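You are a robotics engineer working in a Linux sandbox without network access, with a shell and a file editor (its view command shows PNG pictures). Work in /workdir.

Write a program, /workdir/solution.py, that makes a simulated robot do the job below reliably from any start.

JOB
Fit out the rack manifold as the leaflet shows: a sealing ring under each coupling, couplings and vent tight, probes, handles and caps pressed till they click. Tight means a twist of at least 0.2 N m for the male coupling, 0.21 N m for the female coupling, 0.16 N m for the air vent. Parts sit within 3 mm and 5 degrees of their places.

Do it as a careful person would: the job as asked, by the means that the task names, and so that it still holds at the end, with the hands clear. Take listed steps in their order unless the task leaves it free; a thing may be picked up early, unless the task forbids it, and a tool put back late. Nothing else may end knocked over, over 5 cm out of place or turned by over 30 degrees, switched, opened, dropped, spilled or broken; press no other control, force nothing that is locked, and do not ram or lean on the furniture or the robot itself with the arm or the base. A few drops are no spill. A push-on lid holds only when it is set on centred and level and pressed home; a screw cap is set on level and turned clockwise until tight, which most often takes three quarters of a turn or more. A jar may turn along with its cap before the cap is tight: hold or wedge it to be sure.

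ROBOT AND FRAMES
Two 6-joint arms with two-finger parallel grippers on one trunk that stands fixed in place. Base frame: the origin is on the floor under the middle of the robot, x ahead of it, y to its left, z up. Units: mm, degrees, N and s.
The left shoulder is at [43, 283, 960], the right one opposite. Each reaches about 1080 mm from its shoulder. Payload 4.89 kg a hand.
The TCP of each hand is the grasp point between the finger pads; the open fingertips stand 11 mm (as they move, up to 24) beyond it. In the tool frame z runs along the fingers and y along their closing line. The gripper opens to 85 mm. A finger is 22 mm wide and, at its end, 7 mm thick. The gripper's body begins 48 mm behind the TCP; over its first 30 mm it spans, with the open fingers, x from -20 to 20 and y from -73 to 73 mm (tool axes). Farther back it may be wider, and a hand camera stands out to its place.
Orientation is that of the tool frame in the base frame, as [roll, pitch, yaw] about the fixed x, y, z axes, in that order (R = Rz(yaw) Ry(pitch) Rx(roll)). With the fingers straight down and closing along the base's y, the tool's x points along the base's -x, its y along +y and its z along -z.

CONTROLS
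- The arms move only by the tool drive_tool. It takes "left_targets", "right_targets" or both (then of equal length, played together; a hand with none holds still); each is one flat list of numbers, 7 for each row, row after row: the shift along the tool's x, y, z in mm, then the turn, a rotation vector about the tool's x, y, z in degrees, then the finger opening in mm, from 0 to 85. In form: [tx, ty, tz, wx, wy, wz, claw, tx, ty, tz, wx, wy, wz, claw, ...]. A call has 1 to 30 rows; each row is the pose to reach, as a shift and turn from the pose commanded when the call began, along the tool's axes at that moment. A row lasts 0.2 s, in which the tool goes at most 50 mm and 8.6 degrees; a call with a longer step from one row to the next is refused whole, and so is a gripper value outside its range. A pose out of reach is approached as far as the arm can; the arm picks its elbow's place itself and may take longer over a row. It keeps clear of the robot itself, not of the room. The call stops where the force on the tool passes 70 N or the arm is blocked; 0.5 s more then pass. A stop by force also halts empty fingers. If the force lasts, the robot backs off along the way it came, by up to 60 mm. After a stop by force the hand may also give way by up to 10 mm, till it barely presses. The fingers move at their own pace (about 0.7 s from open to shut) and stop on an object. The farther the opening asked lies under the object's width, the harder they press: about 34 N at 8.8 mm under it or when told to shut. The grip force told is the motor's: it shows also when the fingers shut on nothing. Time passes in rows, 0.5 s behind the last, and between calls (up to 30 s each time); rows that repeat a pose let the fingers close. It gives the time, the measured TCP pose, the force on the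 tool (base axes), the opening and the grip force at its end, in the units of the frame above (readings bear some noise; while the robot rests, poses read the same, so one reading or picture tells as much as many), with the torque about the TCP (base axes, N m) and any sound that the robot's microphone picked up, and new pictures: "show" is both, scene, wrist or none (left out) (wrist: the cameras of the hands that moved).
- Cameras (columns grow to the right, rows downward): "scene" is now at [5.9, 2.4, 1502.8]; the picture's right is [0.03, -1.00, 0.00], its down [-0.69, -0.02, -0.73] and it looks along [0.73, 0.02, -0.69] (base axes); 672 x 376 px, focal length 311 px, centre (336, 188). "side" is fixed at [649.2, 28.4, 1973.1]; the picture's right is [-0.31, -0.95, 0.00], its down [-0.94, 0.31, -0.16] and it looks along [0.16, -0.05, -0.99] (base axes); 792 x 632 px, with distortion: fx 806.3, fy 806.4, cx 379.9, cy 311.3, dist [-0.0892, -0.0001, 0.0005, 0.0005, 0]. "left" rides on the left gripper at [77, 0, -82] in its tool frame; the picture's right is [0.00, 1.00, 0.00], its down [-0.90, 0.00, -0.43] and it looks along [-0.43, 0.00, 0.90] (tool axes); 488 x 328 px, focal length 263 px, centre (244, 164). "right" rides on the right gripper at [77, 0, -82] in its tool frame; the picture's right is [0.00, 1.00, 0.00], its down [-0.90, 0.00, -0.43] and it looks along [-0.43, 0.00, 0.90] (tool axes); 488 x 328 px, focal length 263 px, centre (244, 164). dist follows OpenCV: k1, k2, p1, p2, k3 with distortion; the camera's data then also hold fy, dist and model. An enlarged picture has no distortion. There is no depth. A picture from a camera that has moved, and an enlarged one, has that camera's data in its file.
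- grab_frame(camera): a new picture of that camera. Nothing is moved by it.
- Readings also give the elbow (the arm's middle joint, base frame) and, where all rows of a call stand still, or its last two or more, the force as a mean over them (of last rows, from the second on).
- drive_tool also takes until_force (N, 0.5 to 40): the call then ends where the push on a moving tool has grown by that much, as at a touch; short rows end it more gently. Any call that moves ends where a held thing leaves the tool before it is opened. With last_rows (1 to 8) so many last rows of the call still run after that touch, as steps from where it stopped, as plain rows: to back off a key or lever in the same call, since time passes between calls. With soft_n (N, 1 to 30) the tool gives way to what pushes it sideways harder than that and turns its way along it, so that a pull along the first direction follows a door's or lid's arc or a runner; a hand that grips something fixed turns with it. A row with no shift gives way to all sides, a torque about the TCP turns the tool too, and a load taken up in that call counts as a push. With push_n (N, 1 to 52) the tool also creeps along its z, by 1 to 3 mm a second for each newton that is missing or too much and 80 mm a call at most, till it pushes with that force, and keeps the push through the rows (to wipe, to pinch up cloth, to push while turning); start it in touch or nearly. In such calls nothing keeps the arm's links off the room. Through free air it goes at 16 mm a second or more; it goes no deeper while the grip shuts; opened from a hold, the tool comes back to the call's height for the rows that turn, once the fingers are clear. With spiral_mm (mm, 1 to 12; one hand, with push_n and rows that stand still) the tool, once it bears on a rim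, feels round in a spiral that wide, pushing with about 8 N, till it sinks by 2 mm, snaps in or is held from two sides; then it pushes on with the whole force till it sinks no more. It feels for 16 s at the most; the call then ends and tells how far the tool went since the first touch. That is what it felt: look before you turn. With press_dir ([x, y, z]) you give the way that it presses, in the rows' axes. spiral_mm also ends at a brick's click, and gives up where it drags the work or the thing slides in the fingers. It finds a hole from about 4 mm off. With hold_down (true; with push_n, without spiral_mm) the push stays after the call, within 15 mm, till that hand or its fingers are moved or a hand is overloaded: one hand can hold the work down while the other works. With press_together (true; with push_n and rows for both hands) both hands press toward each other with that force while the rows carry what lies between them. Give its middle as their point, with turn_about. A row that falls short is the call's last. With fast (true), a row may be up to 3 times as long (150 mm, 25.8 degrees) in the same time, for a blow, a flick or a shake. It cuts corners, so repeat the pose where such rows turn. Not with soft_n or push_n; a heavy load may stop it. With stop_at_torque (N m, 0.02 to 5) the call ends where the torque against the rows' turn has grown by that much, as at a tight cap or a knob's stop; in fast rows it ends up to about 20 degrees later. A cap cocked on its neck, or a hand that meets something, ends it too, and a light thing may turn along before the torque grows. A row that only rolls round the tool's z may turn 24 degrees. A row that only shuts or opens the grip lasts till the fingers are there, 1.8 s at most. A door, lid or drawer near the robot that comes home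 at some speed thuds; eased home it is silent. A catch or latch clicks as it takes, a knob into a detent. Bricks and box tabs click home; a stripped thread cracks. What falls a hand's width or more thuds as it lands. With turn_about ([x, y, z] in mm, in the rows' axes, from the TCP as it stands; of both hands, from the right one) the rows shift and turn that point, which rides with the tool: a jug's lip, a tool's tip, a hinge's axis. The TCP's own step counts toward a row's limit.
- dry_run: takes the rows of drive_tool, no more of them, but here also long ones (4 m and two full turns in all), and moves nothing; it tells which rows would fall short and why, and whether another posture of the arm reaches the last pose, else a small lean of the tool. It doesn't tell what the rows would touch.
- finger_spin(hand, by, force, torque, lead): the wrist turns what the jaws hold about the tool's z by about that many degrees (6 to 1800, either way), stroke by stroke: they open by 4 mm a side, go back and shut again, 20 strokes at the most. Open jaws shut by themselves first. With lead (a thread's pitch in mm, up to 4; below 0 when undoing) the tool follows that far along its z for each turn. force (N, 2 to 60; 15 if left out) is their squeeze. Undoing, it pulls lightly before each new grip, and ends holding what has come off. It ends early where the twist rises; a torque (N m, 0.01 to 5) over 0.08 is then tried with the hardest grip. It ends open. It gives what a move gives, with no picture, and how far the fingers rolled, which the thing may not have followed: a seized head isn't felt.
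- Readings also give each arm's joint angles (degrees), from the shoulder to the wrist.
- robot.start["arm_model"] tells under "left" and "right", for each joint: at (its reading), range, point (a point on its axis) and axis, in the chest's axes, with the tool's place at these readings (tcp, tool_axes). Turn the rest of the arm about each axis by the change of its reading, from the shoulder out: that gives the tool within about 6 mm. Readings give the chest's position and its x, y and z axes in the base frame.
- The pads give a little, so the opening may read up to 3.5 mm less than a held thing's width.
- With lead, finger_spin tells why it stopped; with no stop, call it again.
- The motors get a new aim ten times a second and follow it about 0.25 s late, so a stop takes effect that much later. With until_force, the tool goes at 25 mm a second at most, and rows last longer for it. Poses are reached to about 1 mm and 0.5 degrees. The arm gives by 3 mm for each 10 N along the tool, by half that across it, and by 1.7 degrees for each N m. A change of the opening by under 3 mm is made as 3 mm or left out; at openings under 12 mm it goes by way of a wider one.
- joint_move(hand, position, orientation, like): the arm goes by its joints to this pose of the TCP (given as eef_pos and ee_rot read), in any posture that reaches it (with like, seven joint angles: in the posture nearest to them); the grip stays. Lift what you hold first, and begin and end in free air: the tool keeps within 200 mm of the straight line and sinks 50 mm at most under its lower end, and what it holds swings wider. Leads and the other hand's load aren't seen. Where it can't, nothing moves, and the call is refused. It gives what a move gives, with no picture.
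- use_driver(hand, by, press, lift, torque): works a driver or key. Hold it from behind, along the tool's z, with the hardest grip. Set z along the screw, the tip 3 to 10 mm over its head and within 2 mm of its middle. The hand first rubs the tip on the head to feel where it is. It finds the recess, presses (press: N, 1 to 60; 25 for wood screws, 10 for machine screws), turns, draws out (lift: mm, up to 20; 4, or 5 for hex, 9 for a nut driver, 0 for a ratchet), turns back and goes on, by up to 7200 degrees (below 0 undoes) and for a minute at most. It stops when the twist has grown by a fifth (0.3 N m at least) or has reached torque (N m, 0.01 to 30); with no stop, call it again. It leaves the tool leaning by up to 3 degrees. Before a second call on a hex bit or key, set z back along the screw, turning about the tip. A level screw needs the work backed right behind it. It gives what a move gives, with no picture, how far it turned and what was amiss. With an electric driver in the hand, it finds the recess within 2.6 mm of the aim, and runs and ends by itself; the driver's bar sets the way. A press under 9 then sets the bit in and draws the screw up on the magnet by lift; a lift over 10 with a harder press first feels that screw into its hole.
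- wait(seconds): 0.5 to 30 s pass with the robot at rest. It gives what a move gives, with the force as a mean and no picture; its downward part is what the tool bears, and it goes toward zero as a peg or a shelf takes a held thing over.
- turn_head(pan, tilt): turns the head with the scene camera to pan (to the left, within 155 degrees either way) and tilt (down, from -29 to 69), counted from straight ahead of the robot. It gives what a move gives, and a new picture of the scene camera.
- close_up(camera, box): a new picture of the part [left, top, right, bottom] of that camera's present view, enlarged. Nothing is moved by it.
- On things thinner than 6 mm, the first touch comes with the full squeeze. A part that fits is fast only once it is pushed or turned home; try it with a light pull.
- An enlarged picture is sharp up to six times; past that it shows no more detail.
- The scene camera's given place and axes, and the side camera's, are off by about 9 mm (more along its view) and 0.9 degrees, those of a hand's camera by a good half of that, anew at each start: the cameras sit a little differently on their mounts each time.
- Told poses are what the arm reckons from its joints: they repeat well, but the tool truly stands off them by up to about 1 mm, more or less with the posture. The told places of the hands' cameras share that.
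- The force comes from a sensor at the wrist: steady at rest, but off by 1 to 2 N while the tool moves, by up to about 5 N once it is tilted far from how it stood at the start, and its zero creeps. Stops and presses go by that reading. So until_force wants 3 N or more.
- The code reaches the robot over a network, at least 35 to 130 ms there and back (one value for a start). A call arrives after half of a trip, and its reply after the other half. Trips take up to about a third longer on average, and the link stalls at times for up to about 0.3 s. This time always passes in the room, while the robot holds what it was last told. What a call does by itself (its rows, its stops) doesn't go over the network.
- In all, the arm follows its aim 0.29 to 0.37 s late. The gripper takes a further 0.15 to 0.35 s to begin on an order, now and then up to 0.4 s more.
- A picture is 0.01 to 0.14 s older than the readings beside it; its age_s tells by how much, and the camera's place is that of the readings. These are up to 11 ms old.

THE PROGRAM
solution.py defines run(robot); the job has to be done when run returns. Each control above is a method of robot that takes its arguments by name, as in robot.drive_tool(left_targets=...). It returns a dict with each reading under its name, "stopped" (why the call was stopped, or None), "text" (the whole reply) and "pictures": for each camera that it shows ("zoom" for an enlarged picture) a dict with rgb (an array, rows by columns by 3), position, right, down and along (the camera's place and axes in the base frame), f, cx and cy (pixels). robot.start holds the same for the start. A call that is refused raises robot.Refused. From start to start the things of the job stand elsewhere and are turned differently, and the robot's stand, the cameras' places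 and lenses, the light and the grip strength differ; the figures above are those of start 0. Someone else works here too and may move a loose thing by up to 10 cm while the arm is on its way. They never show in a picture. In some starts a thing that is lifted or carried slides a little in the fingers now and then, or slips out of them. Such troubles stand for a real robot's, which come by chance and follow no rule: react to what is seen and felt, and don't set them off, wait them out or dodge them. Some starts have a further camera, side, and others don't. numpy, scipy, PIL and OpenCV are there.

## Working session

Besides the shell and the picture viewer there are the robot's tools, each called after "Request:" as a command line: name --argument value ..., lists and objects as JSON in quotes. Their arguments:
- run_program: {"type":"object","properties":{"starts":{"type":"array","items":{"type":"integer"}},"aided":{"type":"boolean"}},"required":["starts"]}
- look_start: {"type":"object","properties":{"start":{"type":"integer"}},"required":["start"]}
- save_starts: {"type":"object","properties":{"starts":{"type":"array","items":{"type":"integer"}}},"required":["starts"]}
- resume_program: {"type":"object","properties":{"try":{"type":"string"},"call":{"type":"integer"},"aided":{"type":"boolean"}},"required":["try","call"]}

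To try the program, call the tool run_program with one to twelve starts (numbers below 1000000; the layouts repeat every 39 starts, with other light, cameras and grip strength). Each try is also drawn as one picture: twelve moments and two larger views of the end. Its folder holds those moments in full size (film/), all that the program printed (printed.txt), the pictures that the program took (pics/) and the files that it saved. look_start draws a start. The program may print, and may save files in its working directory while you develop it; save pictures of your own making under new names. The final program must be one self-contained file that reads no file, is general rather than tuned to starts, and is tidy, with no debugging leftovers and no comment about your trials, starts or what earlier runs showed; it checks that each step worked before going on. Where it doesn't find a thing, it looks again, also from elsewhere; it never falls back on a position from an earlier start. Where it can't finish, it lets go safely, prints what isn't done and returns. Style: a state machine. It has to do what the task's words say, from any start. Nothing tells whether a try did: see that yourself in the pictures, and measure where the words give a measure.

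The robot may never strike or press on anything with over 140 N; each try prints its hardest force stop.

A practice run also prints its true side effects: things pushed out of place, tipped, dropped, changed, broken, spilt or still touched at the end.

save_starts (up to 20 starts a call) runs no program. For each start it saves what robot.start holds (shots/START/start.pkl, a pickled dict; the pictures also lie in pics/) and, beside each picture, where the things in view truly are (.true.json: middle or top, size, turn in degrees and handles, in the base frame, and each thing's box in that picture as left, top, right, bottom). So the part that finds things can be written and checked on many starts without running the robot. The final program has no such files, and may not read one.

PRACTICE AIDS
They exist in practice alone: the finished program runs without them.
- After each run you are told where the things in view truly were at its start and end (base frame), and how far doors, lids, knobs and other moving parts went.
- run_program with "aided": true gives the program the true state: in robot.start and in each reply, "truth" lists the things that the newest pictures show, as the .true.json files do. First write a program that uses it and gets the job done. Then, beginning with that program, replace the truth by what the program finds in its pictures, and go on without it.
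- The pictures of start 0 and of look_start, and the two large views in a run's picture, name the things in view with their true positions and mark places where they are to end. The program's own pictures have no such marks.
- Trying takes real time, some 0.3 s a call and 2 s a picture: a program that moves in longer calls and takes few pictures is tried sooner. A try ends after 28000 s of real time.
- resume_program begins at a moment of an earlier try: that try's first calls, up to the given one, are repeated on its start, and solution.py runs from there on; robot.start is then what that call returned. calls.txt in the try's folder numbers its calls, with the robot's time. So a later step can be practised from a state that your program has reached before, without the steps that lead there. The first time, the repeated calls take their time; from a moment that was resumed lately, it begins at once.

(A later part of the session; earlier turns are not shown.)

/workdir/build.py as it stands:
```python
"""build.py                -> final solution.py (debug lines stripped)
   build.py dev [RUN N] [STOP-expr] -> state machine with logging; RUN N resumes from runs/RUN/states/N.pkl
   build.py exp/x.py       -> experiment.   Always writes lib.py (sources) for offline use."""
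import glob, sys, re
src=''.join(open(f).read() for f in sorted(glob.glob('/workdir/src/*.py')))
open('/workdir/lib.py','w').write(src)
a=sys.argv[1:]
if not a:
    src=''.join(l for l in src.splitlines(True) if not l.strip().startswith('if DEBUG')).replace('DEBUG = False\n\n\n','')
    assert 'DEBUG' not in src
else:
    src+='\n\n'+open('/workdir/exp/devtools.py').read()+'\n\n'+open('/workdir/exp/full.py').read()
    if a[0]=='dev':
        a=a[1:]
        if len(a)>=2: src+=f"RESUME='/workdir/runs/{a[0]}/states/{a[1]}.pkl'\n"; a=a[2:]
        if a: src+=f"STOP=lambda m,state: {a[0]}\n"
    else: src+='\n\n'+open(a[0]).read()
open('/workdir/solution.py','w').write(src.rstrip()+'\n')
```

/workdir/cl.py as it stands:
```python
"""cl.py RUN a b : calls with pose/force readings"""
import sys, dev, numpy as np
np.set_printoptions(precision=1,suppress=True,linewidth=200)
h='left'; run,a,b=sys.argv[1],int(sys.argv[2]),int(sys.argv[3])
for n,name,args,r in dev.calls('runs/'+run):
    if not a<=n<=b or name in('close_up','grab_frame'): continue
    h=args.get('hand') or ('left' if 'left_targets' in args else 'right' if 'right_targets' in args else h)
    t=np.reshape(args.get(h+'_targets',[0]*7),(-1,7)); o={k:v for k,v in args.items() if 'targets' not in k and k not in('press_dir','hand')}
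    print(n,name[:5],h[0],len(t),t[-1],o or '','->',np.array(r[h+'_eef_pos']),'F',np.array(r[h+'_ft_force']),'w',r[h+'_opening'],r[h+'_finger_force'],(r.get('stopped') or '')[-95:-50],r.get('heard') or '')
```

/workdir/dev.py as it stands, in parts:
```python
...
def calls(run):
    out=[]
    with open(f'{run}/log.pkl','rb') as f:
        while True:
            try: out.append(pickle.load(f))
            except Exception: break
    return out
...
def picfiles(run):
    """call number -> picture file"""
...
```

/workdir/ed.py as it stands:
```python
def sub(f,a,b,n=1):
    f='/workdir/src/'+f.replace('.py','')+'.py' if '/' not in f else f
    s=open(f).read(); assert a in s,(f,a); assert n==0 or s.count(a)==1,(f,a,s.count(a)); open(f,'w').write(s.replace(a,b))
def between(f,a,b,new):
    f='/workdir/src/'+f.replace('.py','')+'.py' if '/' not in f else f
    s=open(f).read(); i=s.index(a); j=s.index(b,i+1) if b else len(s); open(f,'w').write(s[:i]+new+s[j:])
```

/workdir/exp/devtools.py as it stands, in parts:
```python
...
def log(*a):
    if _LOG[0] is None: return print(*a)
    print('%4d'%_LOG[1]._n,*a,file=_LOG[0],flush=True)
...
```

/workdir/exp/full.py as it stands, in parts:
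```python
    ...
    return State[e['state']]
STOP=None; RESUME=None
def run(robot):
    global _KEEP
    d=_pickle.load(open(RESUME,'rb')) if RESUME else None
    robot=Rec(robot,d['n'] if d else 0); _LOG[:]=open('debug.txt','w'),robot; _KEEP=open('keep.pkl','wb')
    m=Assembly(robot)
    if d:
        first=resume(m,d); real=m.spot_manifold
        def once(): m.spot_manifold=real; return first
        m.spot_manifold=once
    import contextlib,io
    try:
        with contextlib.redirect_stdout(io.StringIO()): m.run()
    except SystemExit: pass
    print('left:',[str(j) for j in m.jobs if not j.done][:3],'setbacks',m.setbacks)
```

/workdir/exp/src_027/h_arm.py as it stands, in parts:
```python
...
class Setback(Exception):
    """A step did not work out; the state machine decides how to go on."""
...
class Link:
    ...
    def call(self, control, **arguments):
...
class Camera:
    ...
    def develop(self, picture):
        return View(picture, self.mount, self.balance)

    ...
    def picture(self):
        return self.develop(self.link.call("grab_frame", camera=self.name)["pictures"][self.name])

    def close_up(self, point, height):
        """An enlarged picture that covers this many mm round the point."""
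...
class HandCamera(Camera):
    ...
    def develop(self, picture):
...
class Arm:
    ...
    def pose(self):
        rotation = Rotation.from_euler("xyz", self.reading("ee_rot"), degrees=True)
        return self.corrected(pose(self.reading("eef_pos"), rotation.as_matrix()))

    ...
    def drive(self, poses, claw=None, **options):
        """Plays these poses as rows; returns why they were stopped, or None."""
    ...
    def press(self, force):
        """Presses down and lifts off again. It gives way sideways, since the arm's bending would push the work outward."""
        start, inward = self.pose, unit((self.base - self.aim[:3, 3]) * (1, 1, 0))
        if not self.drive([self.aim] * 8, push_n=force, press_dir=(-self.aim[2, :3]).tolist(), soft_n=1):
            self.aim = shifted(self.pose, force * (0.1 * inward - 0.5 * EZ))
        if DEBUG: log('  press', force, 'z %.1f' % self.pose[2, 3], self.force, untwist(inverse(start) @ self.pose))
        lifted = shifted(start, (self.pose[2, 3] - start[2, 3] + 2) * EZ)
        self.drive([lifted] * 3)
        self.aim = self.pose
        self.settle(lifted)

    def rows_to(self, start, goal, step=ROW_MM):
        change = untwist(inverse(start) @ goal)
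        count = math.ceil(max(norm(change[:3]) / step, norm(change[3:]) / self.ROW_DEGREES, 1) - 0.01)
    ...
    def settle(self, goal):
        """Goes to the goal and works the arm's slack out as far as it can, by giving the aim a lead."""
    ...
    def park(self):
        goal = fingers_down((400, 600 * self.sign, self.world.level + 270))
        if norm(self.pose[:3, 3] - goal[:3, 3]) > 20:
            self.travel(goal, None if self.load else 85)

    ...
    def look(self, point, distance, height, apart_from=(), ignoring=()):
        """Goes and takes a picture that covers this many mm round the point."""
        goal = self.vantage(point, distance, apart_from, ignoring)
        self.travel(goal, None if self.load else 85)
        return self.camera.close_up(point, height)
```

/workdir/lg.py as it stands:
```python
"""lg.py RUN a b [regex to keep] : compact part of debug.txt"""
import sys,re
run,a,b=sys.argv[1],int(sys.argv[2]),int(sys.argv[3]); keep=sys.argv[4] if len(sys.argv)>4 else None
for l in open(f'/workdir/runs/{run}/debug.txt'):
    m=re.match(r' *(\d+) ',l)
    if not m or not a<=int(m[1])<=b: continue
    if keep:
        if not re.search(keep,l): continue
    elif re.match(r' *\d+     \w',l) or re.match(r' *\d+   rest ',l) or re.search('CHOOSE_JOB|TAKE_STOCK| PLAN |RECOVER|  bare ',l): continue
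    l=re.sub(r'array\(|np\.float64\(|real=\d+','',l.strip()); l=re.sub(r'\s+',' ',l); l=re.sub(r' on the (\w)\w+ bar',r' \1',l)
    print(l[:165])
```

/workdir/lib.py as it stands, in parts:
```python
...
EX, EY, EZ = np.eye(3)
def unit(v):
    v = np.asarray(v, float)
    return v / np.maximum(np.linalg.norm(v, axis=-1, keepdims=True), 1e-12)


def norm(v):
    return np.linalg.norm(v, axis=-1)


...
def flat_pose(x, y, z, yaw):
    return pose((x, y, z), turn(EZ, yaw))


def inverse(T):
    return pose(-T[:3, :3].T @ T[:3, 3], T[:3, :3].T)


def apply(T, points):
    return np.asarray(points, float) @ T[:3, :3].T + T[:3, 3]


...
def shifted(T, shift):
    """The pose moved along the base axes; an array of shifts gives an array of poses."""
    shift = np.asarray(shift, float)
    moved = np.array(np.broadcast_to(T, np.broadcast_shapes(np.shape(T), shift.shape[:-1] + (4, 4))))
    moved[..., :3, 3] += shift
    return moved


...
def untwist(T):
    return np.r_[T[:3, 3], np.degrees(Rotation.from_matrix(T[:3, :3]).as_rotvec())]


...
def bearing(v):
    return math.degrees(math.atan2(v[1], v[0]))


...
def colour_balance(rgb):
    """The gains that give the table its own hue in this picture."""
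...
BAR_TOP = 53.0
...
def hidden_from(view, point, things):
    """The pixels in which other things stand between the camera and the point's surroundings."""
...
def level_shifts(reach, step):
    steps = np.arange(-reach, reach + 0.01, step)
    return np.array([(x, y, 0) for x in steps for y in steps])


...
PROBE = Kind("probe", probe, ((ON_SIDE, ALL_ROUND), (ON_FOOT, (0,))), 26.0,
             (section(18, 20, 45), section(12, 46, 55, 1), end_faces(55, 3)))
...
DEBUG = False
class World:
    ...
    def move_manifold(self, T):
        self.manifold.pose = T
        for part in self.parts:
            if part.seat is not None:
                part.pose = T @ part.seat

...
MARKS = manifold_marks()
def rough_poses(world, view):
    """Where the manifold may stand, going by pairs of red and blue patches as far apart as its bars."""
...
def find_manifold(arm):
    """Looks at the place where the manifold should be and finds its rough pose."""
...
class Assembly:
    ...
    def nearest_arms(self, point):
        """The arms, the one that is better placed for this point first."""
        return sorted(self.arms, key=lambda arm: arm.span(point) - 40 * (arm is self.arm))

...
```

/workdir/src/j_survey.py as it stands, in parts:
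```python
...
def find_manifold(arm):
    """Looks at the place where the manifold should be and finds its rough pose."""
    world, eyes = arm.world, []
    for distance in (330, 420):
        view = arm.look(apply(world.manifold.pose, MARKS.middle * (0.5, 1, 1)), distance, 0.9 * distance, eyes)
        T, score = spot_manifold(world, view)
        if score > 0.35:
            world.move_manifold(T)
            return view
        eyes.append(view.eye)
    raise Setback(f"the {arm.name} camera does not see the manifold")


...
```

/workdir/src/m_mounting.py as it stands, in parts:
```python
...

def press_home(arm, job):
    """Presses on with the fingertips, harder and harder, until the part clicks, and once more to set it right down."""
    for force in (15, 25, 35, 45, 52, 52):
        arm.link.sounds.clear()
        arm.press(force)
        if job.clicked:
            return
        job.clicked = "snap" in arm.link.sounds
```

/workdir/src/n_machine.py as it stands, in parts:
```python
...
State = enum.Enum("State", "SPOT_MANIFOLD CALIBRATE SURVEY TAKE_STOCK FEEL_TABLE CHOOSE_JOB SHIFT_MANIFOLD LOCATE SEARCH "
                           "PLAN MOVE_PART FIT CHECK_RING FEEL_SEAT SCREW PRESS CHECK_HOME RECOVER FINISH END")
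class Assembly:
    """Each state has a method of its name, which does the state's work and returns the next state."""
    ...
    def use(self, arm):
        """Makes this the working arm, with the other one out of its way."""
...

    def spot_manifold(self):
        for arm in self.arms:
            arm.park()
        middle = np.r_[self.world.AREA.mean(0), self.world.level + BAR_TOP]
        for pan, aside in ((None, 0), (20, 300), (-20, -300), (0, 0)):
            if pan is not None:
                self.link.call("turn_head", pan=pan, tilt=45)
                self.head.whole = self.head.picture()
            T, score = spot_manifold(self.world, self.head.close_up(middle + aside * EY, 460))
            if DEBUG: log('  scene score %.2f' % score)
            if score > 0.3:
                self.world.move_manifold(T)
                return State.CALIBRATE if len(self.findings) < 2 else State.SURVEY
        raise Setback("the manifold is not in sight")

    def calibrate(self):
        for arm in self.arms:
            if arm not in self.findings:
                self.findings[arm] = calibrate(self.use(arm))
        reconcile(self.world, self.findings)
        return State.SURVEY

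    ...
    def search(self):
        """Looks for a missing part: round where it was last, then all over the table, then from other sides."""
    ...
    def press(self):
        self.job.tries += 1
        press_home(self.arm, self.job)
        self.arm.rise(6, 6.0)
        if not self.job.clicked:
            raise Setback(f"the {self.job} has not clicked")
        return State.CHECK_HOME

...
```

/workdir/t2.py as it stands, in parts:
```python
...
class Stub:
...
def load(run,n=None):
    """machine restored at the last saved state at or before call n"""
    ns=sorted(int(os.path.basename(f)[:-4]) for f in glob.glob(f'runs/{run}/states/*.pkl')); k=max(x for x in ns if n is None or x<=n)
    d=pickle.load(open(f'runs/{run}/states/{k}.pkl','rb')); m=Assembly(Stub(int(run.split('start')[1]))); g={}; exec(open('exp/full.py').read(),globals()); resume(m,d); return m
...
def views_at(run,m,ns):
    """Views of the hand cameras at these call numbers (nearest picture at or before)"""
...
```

Request:
resume_program --try "runs/027_start41" --call 1240

```text
start 41: the program ran to its end; ended at 2353 s after 73 calls; force stops 0; side effects: none; picture: runs/029_start41/film.png
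truly, at the start (base frame, mm): rack manifold middle [791.0, 18.0, 777.0], turned 176.0 degrees; small sealing ring middle [788.0, 245.0, 761.0], turned -90.0 degrees; large sealing ring middle [788.0, 300.0, 761.0], turned -90.0 degrees; small sealing ring middle [850.0, 245.0, 761.0], turned -90.0 degrees; large sealing ring middle [850.0, 300.0, 761.0], turned -90.0 degrees; male coupling middle [803.0, -258.0, 763.0], turned 49.0 degrees; small dust cap middle [1038.0, -180.0, 750.0], turned 153.0 degrees; female coupling middle [702.0, -257.0, 754.0], turned 7.0 degrees; large dust cap middle [696.0, -360.0, 747.0], turned -86.0 degrees; temperature probe middle [813.0, 421.0, 749.0], turned -96.0 degrees; valve handle middle [703.0, 233.0, 747.0], turned 5.0 degrees; male coupling middle [969.0, -384.0, 752.0], turned 118.0 degrees; small dust cap middle [714.0, -172.0, 750.0], turned 29.0 degrees; female coupling middle [987.0, -225.0, 755.0], turned 135.0 degrees; large dust cap middle [897.0, -238.0, 757.0], turned 17.0 degrees; temperature probe middle [915.0, 380.0, 759.0], turned 25.0 degrees
truly, at the end (base frame, mm): rack manifold middle [751.0, 10.0, 777.0], turned 176.0 degrees; male coupling middle [782.0, 50.0, 825.0], turned 7.0 degrees; small dust cap middle [782.0, 50.0, 848.0], turned 44.0 degrees; female coupling middle [717.0, 54.0, 827.0], turned -5.0 degrees; large dust cap middle [696.0, -360.0, 747.0], turned -86.0 degrees; temperature probe middle [661.0, -26.0, 822.0], turned 96.0 degrees; valve handle middle [858.0, 44.0, 812.0], turned -4.0 degrees; male coupling middle [776.0, -34.0, 825.0], turned 23.0 degrees; small dust cap middle [776.0, -34.0, 848.0], turned 13.0 degrees; female coupling middle [711.0, -30.0, 827.0], turned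 163.0 degrees; large dust cap middle [711.0, -30.0, 856.0], turned 13.0 degrees; temperature probe middle [667.0, 58.0, 823.0], turned 172.0 degrees; valve handle middle [852.0, -40.0, 812.0], turned 176.0 degrees; air vent middle [606.0, -22.0, 826.0], turned 86.0 degrees
```

```bash
cd /workdir && cut -c1-200 runs/029_start41/debug.txt
```

```text
1244 red large cap on the return bar
1247   top red large cap on the return bar proud 1.2
1252 gripped 31.1 [ 0.5  1.9 -0.6] [710.72 -29.12 874.65]
1253   pull 1 [ 0.7  1.8 -0.7] [710.72 -29.12 874.65] []
1254   pull 2 [ 0.9  2.3 -2.6] [710.72 -29.12 874.75] []
1256   pull 3 [ 1.   2.1 -4.1] [710.72 -29.22 874.85] []
1257   pull 4 [ -0.1   5.1 -10.7] [710.82 -29.22 875.05] []
1265   top red large cap on the return bar proud 1.4
1266 red small cap on the return bar
1272   top red small cap on the return bar proud 0.0
1277 gripped 20.3 [ 0.7 -1.4 -0.1] [775.72 -33.22 867.95]
1278   pull 1 [ 0.6 -1.3 -3.3] [775.72 -33.22 868.05] []
1279   pull 2 [ 0.  -1.7 -5.9] [775.72 -33.22 868.15] []
1280   pull 3 [-0.2 -1.7 -9.2] [775.82 -33.22 868.35] []
1281   pull 4 [ 0.4 -1.7 -9.8] [775.92 -33.02 868.75] []
1287   top red small cap on the return bar proud 0.0
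1290 look right 330 (0, 0, 0) score 0.63 [-0.3   0.72  0.   -0.   -0.   -0.86] 2.4 s
1292 look right 420 (0, 0, 0) score 0.67 [ 0.69 -1.71  0.    0.   -0.   -0.78] 2.1 s
1294 look right 330 (70, 70, 0) score 0.52 [ 0.72  0.48  0.    0.   -0.   -1.09] 2.3 s
1296 look right 330 (-70, -70, 0) score 0.38 [ 0.01  0.18 -0.    0.   -0.   -0.68] 1.0 s
1302 look left 330 (0, 0, 0) score 0.58 [-0.61  1.31  0.   -0.   -0.   -0.7 ] 2.4 s
1306 look left 420 (0, 0, 0) score 0.62 [-0.23  2.45 -0.   -0.    0.   -0.64] 1.8 s
1308 look left 330 (70, 70, 0) score 0.49 [-0.75  1.94 -0.    0.    0.   -1.01] 1.9 s
1310 look left 330 (-70, -70, 0) score 0.44 [-0.15  0.03 -0.   -0.    0.   -1.03] 1.6 s
1313 head score 0.54 [-2.11  0.59 -0.   -0.    0.   -1.13]
```

```bash
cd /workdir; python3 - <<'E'
import pickle,numpy as np
d=pickle.load(open('runs/027_start41/states/1240.pkl','rb')); M=d['manifold']; print(M[:3,3],np.degrees(np.arctan2(M[1,0],M[0,0])))
E
grep -E "calibrated|drag| place " runs/027_start41/debug.txt | cut -c1-170 | head -24; python3 lg.py 027_start47 885 945 | cut -c1-170
```

```text
[751.31309979   9.76626382 739.91544883] 176.84156151529555
  43 calibrated left 25 miss 0.16 [-0.98  3.35  6.69 -0.46 -0.56 -0.1 ] level 740.0 [791.86  18.91 739.97] 176.01
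  88 calibrated right 26 miss 0.22 [ 3.71  2.65 -7.49 -0.36 -0.47  0.03] level 739.9 [791.43  16.75 739.86] 175.64
 224   drag [-50. -10.   0.] tilt 0 left [113.    42.    46.91] []
 249   place green small ring on the return bar [-0.53 -0.19  0.  ] q 0.91
 273   place green small ring on the return bar [-0.13  0.15  0.  ] q 0.56
 283   place green small ring on the supply bar [ 1.48 -0.26  0.  ] q 0.94
 308   place green small ring on the supply bar [ 0.96 -0.48  0.  ] q 0.49
 318   place orange large ring on the return bar [-2.38  1.65  0.  ] q 0.91
 320   place orange large ring on the return bar [-1.88  1.63  0.  ] q 0.90
 341   place orange large ring on the return bar [-0.46  0.04  0.  ] q 0.57
 349   place orange large ring on the supply bar [ 1.43 -0.09  0.  ] q 0.92
 371   place orange large ring on the supply bar [-0.47  0.75  0.  ] q 0.41
 432   place red male coupling on the return bar [-0.56 -1.72  0.  ] q 0.36
 506   place blue male coupling on the supply bar [ 1.21 -0.14  0.  ] q 0.45
 582   place red female coupling on the return bar [-2.16  1.63  0.  ] q 0.60
 584   place red female coupling on the return bar [-2.11  2.91  0.  ] q 0.57
 640   place blue female coupling on the supply bar [ 1.55 -1.33  0.  ] q 0.64
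 694   place brass air vent on the return bar [-1.85  2.23  0.  ] q 0.82
 696   place brass air vent on the return bar [-1.62  2.3   0.  ] q 0.81
 733   place white probe on the return bar [-0.17 -2.41  0.  ] q 0.78
 814   place white probe on the supply bar [ 1.31 -0.36  0.  ] q 0.80
 907   place red handle on the return bar [-1.52 -2.05 -0.  ] q 0.76
 909   place red handle on the return bar [-1.6  -2.25 -0.  ] q 0.70
 998   place blue handle on the supply bar [ 1.28 -0.73 -0.  ] q 0.82
885 lowered white probe r left 16.9 of 19.8 [ 0.71 -0.18] F [2. 0.3 4.5]
886 lowered white probe r left 11.2 of 19.8 [ 0.21 -0.08] F [-1.3 -0.4 2.1] it sank and bears again, or i
889 FEEL_SEAT right white probe r t=1764 
892 top white probe r proud 14.8
892 PRESS right t=1773 
893 press 15 z 887.7 [-0.3 -0.7 14.4] [-0.13 -0.66 0.3 0.3 0.1 -0. ]
897 press 25 z 887.1 [ 0.4 -1.3 24.3] [ 0.64 -1.6 2.99 0.1 -0.1 -0.5 ]
903 press 35 z 882.1 [ 1.7 -0.4 2.5] [-0.2 -4.1 6.6 0.7 0.1 -0. ]
909 press 45 z 882.0 [-1. 0.2 44.6] [-0.21 -2.24 3.2 0.1 0.7 -0. ]
916 press 52 z 881.9 [-1.5 0. 52. ] [-0.14 -2.12 0.8 0. 1. 0. ]
923 SETBACK PRESS white probe r | the white probe r has not clicked
924 FEEL_SEAT right white probe r t=1819 
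930 top white probe r proud 14.7
930 PRESS right t=1828 
931 press 15 z 886.8 [-1.8 -0.6 15.6] [-0.3 -0.8 1.1 0.4 0. -0. ]
937 press 25 z 885.3 [ 0. 0.3 25.6] [ 0.26 -1.69 3.6 0.8 0.1 -0. ]
941 heard snap
941 press 35 z 872.8 [ 0.9 0.4 27.3] [ 0.02 -2.36 14.79 0.7 0.1 -0.1 ]
```

```bash
cd /workdir && python3 cl.py 027_start47 884 912 | cut -c1-190; python3 lg.py 027_start48 415 470 | cut -c1-200
```

```text
884 drive r 5 [0. 0. 0. 0. 0. 0. 9.] {'push_n': 10} -> [ 838.9 -111.6  856.7] F [1.7 0.  9.7] w 17.7 23.2  
885 drive r 1 [ 2.3 -0.  -1.9  0.   0.   0.   9. ]  -> [ 839.3 -111.6  856.6] F [2.  0.3 4.5] w 17.7 23.7  
886 drive r 2 [0. 0. 0. 0. 0. 0. 9.] {'push_n': 10, 'spiral_mm': 4} -> [ 838.8 -111.5  850.9] F [-1.3 -0.4  2.1] w 17.7 23.4  it sank and bears again, or is held from two 
887 drive r 2 [ 0.   0.   0.   0.   0.   0.  27.7]  -> [ 838.9 -111.5  851. ] F [-1.6  0.   1. ] w 27.6 0.1  
888 drive r 2 [ 6.2 -0.1 -5.1  0.   0.   0.  27.7]  -> [ 838.5 -111.5  859.3] F [-0.6  0.5  0.5] w 27.6 0.0  
889 drive r 3 [ 26.2  -0.3 -21.4   0.    0.    0.   27.7]  -> [ 838.8 -111.5  893. ] F [-1.1  0.3  0.2] w 27.6 0.1  
890 drive r 21 [ 21.4  -0.2   6.6 -31.6 -43.6  65.8   0. ]  -> [ 857.3 -112.7  905.2] F [-1.  -1.1  0.8] w 0.0 24.5  
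891 drive r 2 [0. 0. 8. 0. 0. 0. 0.]  -> [ 857.4 -112.7  897.2] F [-1.3 -0.6  0.5] w 0.0 24.4  
892 drive r 30 [ 0.   0.  35.7  0.   0.   0.   0. ] {'until_force': 4} -> [ 857.7 -112.7  888.1] F [-0.3 -0.3  1.5] w 0.0 24.8  much as was asked; the commanded pose now li 
893 drive r 8 [0. 0. 0. 0. 0. 0. 0.] {'push_n': 15, 'soft_n': 1} -> [ 858.3 -112.4  887.8] F [-0.3 -0.7 14.4] w 0.0 24.4  
894 drive r 3 [-0.  -0.9 -9.5 -0.3 -0.1  0.   0. ]  -> [ 858.4 -112.3  888.5] F [-0.8 -0.6  1.2] w 0.0 24.0  
895 drive r 2 [ 0.2  0.8 -1.3  0.2  0.  -0.5  0. ]  -> [ 857.8 -112.3  890.4] F [-1.5 -0.9  0.3] w 0.0 24.7  
896 drive r 2 [ 0.2  0.1  0.3  0.1 -0.   0.   0. ]  -> [ 857.9 -112.5  890.2] F [-1.4 -0.8  0.3] w 0.0 24.5  
897 drive r 8 [0. 0. 0. 0. 0. 0. 0.] {'push_n': 25, 'soft_n': 1} -> [ 859.6 -112.7  887.2] F [ 0.4 -1.3 24.3] w 0.0 24.1  
898 drive r 3 [ -0.9  -0.9 -14.5  -0.1   0.1   0.5   0. ]  -> [ 858.2 -112.   888.1] F [-1.3 -1.3  0.9] w 0.0 23.7  
899 drive r 2 [ 0.4  0.4 -1.1  0.7  0.  -0.4  0. ]  -> [ 858.4 -112.   888.8] F [-0.7 -0.9  0.6] w 0.0 24.9  
900 drive r 2 [ 0.2  0.3 -0.2  0.2 -0.1  0.   0. ]  -> [ 858.2 -113.3  888.8] F [-1.1 -0.8  0.3] w 0.0 24.0  
901 drive r 2 [-0.4  0.  -0.2 -0.1  0.   0.1  0. ]  -> [ 858.1 -113.2  888.7] F [-1.1 -0.9  0.3] w 0.0 24.1  
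902 drive r 2 [-0.4  0.  -0.2 -0.1  0.   0.1  0. ]  -> [ 858.3 -111.7  888.8] F [-0.9 -1.   0. ] w 0.0 24.3  
903 drive r 8 [0. 0. 0. 0. 0. 0. 0.] {'push_n': 35, 'soft_n': 1} -> [ 862.2 -110.4  882.2] F [ 1.7 -0.4  2.5] w 9.6 0.0 imit at 70 N (the readings are from after the 
904 drive r 3 [ 0.2  4.1 -2.1 -0.7 -0.1  0.   0. ]  -> [ 859.4 -111.5  882.1] F [ 7.8  3.3 -3.8] w 0.8 1.6  
905 drive r 2 [-0.1  1.1 -2.1 -0.5  0.2 -0.   0. ]  -> [ 857.7 -112.2  885.2] F [ 4.3  0.4 -2.5] w 0.8 1.7  
906 drive r 2 [-0.2 -0.4  0.5  0.2 -0.   0.   0. ]  -> [ 857.8 -112.1  885.2] F [ 3.5  0.  -0.1] w 0.5 0.8  
907 drive r 2 [-0.1 -0.3  0.5  0.2 -0.  -0.   0. ]  -> [ 857.7 -112.1  885.3] F [ 3.2 -0.2 -0.1] w 0.5 1.1  
908 drive r 2 [-0.1 -0.3  0.5  0.1 -0.  -0.   0. ]  -> [ 857.6 -112.1  885.3] F [ 2.9 -0.1  1.5] w 0.5 0.1  
909 drive r 8 [0. 0. 0. 0. 0. 0. 0.] {'push_n': 45, 'soft_n': 1} -> [ 859.7 -111.3  882.1] F [-1.   0.2 44.6] w 0.0 0.1  
910 drive r 3 [  0.   -2.3 -24.5  -0.1  -0.7   0.    0. ]  -> [ 859.7 -111.5  882.1] F [ 1.4 -1.4  3.1] w 0.0 0.1  
911 wait r 1 [0 0 0 0 0 0 0] {'seconds': 0.5} -> [ 859.7 -111.4  882.1] F [ 1.4 -1.4  2.8] w 0.0 0.0  
912 drive r 2 [ 0.1  2.2 -2.   0.6  0.   0.   0. ]  -> [ 858.4 -111.7  882.4] F [ 3.1 -1.3  0.4] w 0.0 0.0  
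416 located red male coupling ([558.73, 79.47, 768.28]), [-0., 0., 1.]), 0.78)
416 FIT left t=526 
418 place red male coupling r [0.33 0.8 0. ] q 0.53
418 ring [0.25 0.1 0. ] q 0.62
420 pre-grasp red male coupling q 0.70 seen 1.00 moved 0.5 turn 0.0
426 grip red male coupling width 22.8 of 22 force 32.2 tilt 0 cost 0.3 patch on pad [ 0. 0. -4.] miss [-0.51 0.48 -0.01]
429 in hand red male coupling q 0.48 near 0.51 far 0.55 shift 0.5 [-0.11 -0.02 -0.3 ] axis [ 0. -0. -0.]
431 in hand red male coupling q 0.61 near 0.63 far 0.64 shift 0.1 [-0.05 0.03 -0.02] axis [ 0. 0. -0.]
436 lowered red male coupling r left 4.2 of 10.5 [-0.16 -1.03] F [-0.4 -0.5 -3.7]
436 SCREW left t=557 
437 spin None 1040.0 7 z 854.8 open 34.4
438 spin the grip shut on nothing 180.0 2 z 858.8 open 12.8
440 SETBACK SCREW red male coupling r | the red male coupling r does not get tight
440 FEEL_SEAT left red male coupling r t=657 
446 top red male coupling r proud 0.3
449 SCREW left t=672 
451 spin the twist at the wrist rose to the torque asked for 541.0 6 z 848.5 open 34.4
453 CHECK_HOME left t=777 
458 top red male coupling r proud 0.3
459 LOCATE left blue male coupling s t=787 
468 located blue male coupling ([ 664.74, -166.53, 751.15]), [ 0.72, -0.69, -0.05]), 0.72)
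468 moves right False 5.8 None
468 MOVE_PART right t=802 
470 pre-grasp blue male coupling q 0.66 seen 1.00 moved 0.2 turn 2.7
```

```bash
cd /workdir && cat > e_tmp.py <<'E'
from ed import *
s=open('src/m_mounting.py').read()
i=s.index('def press_home(arm, job):')
s=s[:i]+'''def press_home(arm, job):
    """Presses on with the fingertips, harder and harder, until the part clicks or they slip off it."""
    for force in (15, 25, 35, 45, 52) if job.kind is PROBE else (35, 45, 52):
        if job.clicked:
            return
        arm.link.sounds.clear()
        stop = arm.press(force)
        job.clicked = "snap" in arm.link.sounds
        if stop:
            return
'''
open('src/m_mounting.py','w').write(s)
sub('src/h_arm.py','''        """Presses down and lifts off again. It gives way sideways, since the arm's bending would push the work outward."""
        start, inward = self.pose, unit((self.base - self.aim[:3, 3]) * (1, 1, 0))
        if not self.drive([self.aim] * 8, push_n=force, press_dir=(-self.aim[2, :3]).tolist(), soft_n=1):
''','''        """Presses down and lifts off again; returns why it was stopped, or None.

        It gives way sideways, since the arm's bending would push the work outward.
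        """
        start, inward = self.pose, unit((self.base - self.aim[:3, 3]) * (1, 1, 0))
        stop = self.drive([self.aim] * 8, push_n=force, press_dir=(-self.aim[2, :3]).tolist(), soft_n=1)
        if not stop:
''')
sub('src/h_arm.py','''        self.settle(lifted)

''','''        self.settle(lifted)
        return stop

''')
s=open('src/n_machine.py').read()
a=s.index('    def spot_manifold(self):'); b=s.index('    def calibrate(self):')
s=s[:a]+'''    def wide_views(self):
        """Views of the table, first from the head turned several ways, then from above by each hand."""
        middle = np.r_[self.world.AREA.mean(0), self.world.level + BAR_TOP]
        yield self.head.close_up(middle, 460)
        for pan, aside in ((20, 300), (-20, -300), (0, 0)):
            self.link.call("turn_head", pan=pan, tilt=45)
            self.head.whole = self.head.picture()
            yield self.head.close_up(middle + aside * EY, 460)
        for arm in self.arms:
            yield self.use(arm).look(middle + 80 * arm.sign * EY, 400, 500)

    def spot_manifold(self):
        for arm in self.arms:
            arm.park()
        for view in self.wide_views():
            T, score = spot_manifold(self.world, view)
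            if DEBUG: log('  scene score %.2f' % score)
            if score > 0.3:
                self.world.move_manifold(T)
                return State.CALIBRATE if len(self.findings) < 2 else State.SURVEY
        raise Setback("the manifold is not in sight")

'''+s[b:]
open('src/n_machine.py','w').write(s)
E
python3 e_tmp.py; python3 build.py dev; cat > t27.py <<'E'
"""head spotting on the first zoom of earlier runs: best and best wrong score"""
from t2 import *
import json
for d in sorted(glob.glob('runs/02[347]_start*')):
    run=d[5:]; m=Assembly(Stub(int(run.split('start')[1]))); pf=picfiles(d)
    st=pickle.load(open(sorted(glob.glob(d+'/states/*.pkl'),key=lambda f:int(os.path.basename(f)[:-4]))[0],'rb')); M=st['manifold']
    m.head.balance=colour_balance(np.array(Image.open(glob.glob(d+'/pics/000_scene.png')[0]).convert('RGB'))) if glob.glob(d+'/pics/000_scene.png') else m.head.balance
    for n,name,kw,r in calls(d):
        if name=='close_up' and kw['camera']=='scene':
            p=dict(r['pictures']['zoom']); p['rgb']=np.array(Image.open(pf[n]).convert('RGB')); v=m.head.develop(p); break
    W=m.world; out=[]
    for T in rough_poses(W,v):
        band=pose(MARKS.pieces[0].middle); sights=[(v,hidden_from(v,apply(T,MARKS.middle),[]))]
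        s,T=search(MARKS,[T@band@flat_pose(0,0,0,y)@inverse(band) for y in range(-20,21,4)],level_shifts(12,3.),sights,1)[0]
        out.append((round(s,2),int(norm((T-M)[:2,3]))))
    T,s=spot_manifold(W,v)
    print(run,'%.2f'%s,untwist(inverse(M)@T)[[0,1,5]].round(1),'yaw %.0f'%bearing(M[:3,0]),sorted(out,reverse=True)[1:3])
E
python3 t27.py 2>&1 | cut -c1-150
```

```text
023_start10 0.84 [-13.5  21.8  -0.1] yaw 18 [(np.float64(0.19), 170), (np.float64(0.09), 181)]
023_start12 0.88 [-34.5  -7.    1.9] yaw 169 [(np.float64(0.18), 386), (np.float64(0.06), 328)]
023_start14 0.89 [ 6.4 26.4  0.4] yaw 1 [(np.float64(0.15), 254), (np.float64(0.14), 266)]
023_start15 0.47 [ 0.1 -8.7 -0.6] yaw -90 [(np.float64(0.26), 322), (np.float64(0.13), 332)]
023_start17 0.89 [-38.    8.9   0.2] yaw 1 [(np.float64(0.37), 295), (np.float64(0.19), 338)]
023_start18 0.85 [-1.1  6.3 -1. ] yaw -153 [(np.float64(0.1), 209), (np.float64(0.08), 265)]
023_start19 0.51 [-7.3  3.8 -0.2] yaw -90 [(np.float64(0.17), 293), (np.float64(0.0), 95)]
023_start20 0.47 [21.6  3.3 -1. ] yaw -90 [(np.float64(0.1), 237), (np.float64(0.06), 72)]
023_start4 0.86 [ 5.  16.7  0.4] yaw 174 [(np.float64(0.25), 365), (np.float64(0.25), 245)]
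023_start5 0.44 [ 6.4 16.  -0.6] yaw -90 [(np.float64(0.37), 297), (np.float64(-0.01), 304)]
023_start6 0.87 [17.1 -1.3  0.6] yaw -22 [(np.float64(0.07), 422), (np.float64(-0.03), 393)]
023_start7 0.51 [-20.8   4.1   0.4] yaw -90 [(np.float64(0.11), 455), (np.float64(0.11), 344)]
024_start22 0.50 [-5.   5.8 -0.3] yaw -90 [(np.float64(0.15), 114), (np.float64(0.14), 68)]
024_start24 0.79 [17.9  7.4  0.4] yaw 179 [(np.float64(0.2), 278), (np.float64(0.18), 371)]
024_start26 0.86 [10.4 11.4 -0.7] yaw -35 [(np.float64(0.29), 49), (np.float64(0.1), 358)]
024_start27 0.87 [ 6.9 -9.8  0.6] yaw 146 [(np.float64(0.25), 227), (np.float64(0.12), 292)]
024_start28 0.54 [-17.1 -18.5   0.2] yaw -89 [(np.float64(0.1), 24), (np.float64(0.08), 91)]
024_start29 0.90 [ 3.8 17.1  0. ] yaw 23 [(np.float64(0.13), 397), (np.float64(-0.0), 365)]
024_start31 0.48 [  2.9 -24.8  -0. ] yaw -90 [(np.float64(0.23), 389), (np.float64(0.12), 413)]
024_start32 0.88 [-32.1  -2.2  -0.7] yaw 176 [(np.float64(0.16), 190), (np.float64(0.13), 205)]
024_start33 0.48 [-6.   0.7  0.3] yaw -92 [(np.float64(0.15), 207), (np.float64(0.05), 289)]
024_start34 0.46 [-2.1  4.6  0.5] yaw -90 [(np.float64(0.15), 232), (np.float64(0.11), 132)]
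024_start36 0.80 [16.  42.   1.8] yaw 105 [(np.float64(0.16), 426), (np.float64(0.13), 131)]
024_start38 0.75 [13.8 -1.4 -0. ] yaw -126 [(np.float64(0.22), 217), (np.float64(0.14), 258)]
027_start39 0.52 [11.3 -4.6  0.2] yaw -90 [(np.float64(0.23), 266), (np.float64(0.21), 329)]
027_start40 0.77 [-13.6 -14.2  -0.1] yaw -90 [(np.float64(0.11), 209), (np.float64(0.08), 265)]
027_start41 0.83 [-0.  -0.4 -0.6] yaw 176 [(np.float64(0.24), 327), (np.float64(0.14), 229)]
027_start47 0.47 [ 15.9 -18.7  -0.7] yaw -86 [(np.float64(0.16), 403), (np.float64(0.16), 178)]
027_start48 0.51 [  6.3 -20.7   0.4] yaw -90 [(np.float64(0.12), 169), (np.float64(0.12), 137)]
027_start50 0.88 [-8.8 -7.6 -0.8] yaw 180 [(np.float64(0.28), 327), (np.float64(0.15), 440)]
027_start52 0.38 [-10.7  -2.   -0.3] yaw -88 [(np.float64(0.19), 239), (np.float64(0.16), 327)]
027_start55 0.44 [ 2.8 12.6 -0. ] yaw -90 [(np.float64(0.04), 59), (np.float64(0.0), 102)]
027_start60 0.45 [ 6.5 16.8  0.2] yaw -90 [(np.float64(0.24), 340), (np.float64(0.19), 174)]
027_start62 0.47 [3.9 5.3 0.8] yaw -90 [(np.float64(0.21), 383), (np.float64(0.1), 296)]
027_start64 0.52 [  5.5 -12.8   0. ] yaw -90 [(np.float64(0.19), 273), (np.float64(0.19), 124)]
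027_start69 0.87 [ 0.5 -7.  -1.3] yaw -17 [(np.float64(0.27), 378), (np.float64(0.11), 391)]
```

```bash
cd /workdir && cat > e_tmp.py <<'E'
from ed import *
s=open('src/n_machine.py').read()
a=s.index('    def spot_manifold(self):'); b=s.index('    def calibrate(self):')
s=s[:a]+'''    def spot_manifold(self):
        """Looks until one view shows the manifold plainly; failing that, the best view counts."""
        for arm in self.arms:
            arm.park()
        results = []
        for view in self.wide_views():
            results.append(spot_manifold(self.world, view))
            if DEBUG: log('  scene score %.2f' % results[-1][1])
            if results[-1][1] > 0.6:
                break
        T, score = max(results, key=lambda result: result[1])
        if score < 0.3:
            raise Setback("the manifold is not in sight")
        self.world.move_manifold(T)
        return State.CALIBRATE if len(self.findings) < 2 else State.SURVEY

'''+s[b:]
open('src/n_machine.py','w').write(s)
sub('src/j_survey.py','''        T, score = spot_manifold(world, view)
''','''        T, score = spot_manifold(world, view)
        if DEBUG: log('  manifold score %.2f' % score, T is not None and untwist(inverse(world.manifold.pose) @ T))
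''')
E
python3 e_tmp.py; python3 build.py dev; cat > t28.py <<'E'
"""hand spotting scores on the first hand picture of earlier runs"""
from t2 import *
out=[]
for d in sorted(glob.glob('runs/02[47]_start*')):
    run=d[5:]; m=Assembly(Stub(int(run.split('start')[1])))
    n=next(n for n,name,kw,r in calls(d) if name in('close_up','grab_frame') and kw['camera']!='scene')
    v=views_at(run,m,[n])[0]; v.balance=colour_balance(v.rgb); v.__dict__.pop('colours',None); v.__dict__.pop('contrasts',None)
    out.append('%s %.2f'%(run[9:],spot_manifold(m.world,v)[1]))
print(out)
E
python3 t28.py 2>&1 | cut -c1-600; ls runs/027_start52/pics | sort -n | head -12 | tr '\n' ' '
```

```text
['22 0.81', '24 0.74', '26 0.92', '27 0.79', '28 0.88', '29 0.84', '31 0.88', '32 0.77', '33 0.90', '34 0.77', '36 0.78', '38 0.57', '39 0.86', '40 0.77', '41 0.75', '47 0.72', '48 0.87', '50 0.82', '52 0.80', '55 0.50', '60 0.62', '62 0.75', '64 0.72', '69 0.80']
000_left.json 000_left.png 000_right.json 000_right.png 000_scene.json 000_scene.png 000_side.json 000_side.png 004_zoom.json 004_zoom.png 008_zoom.json 008_zoom.png 
```

```bash
cd /workdir && cat > e_tmp.py <<'E'
from ed import *
sub('exp/full.py','''    except SystemExit: pass
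''','''    except SystemExit: pass
    if RESPOT:
        M=m.world.manifold.pose.copy(); m.world.move_manifold(shifted(M,np.array([40.,-50,0])))
        try:
            m.spot_manifold(); log('RESPOT head',untwist(inverse(M)@m.world.manifold.pose))
            find_manifold(m.use(m.nearest_arms(m.world.manifold.middle)[0])); log('RESPOT hand',untwist(inverse(M)@m.world.manifold.pose))
            m.arm.park()
        except Setback as e: log('RESPOT failed',e)
''')
sub('exp/full.py','STOP=None; RESUME=None','STOP=None; RESUME=None; RESPOT=True')
E
python3 e_tmp.py; python3 build.py dev; python3 namecheck.py | head -3 | cut -c1-200
```

```text
unused local at in misses
unused local scale in stand_out
unused local palette in stand_out
```

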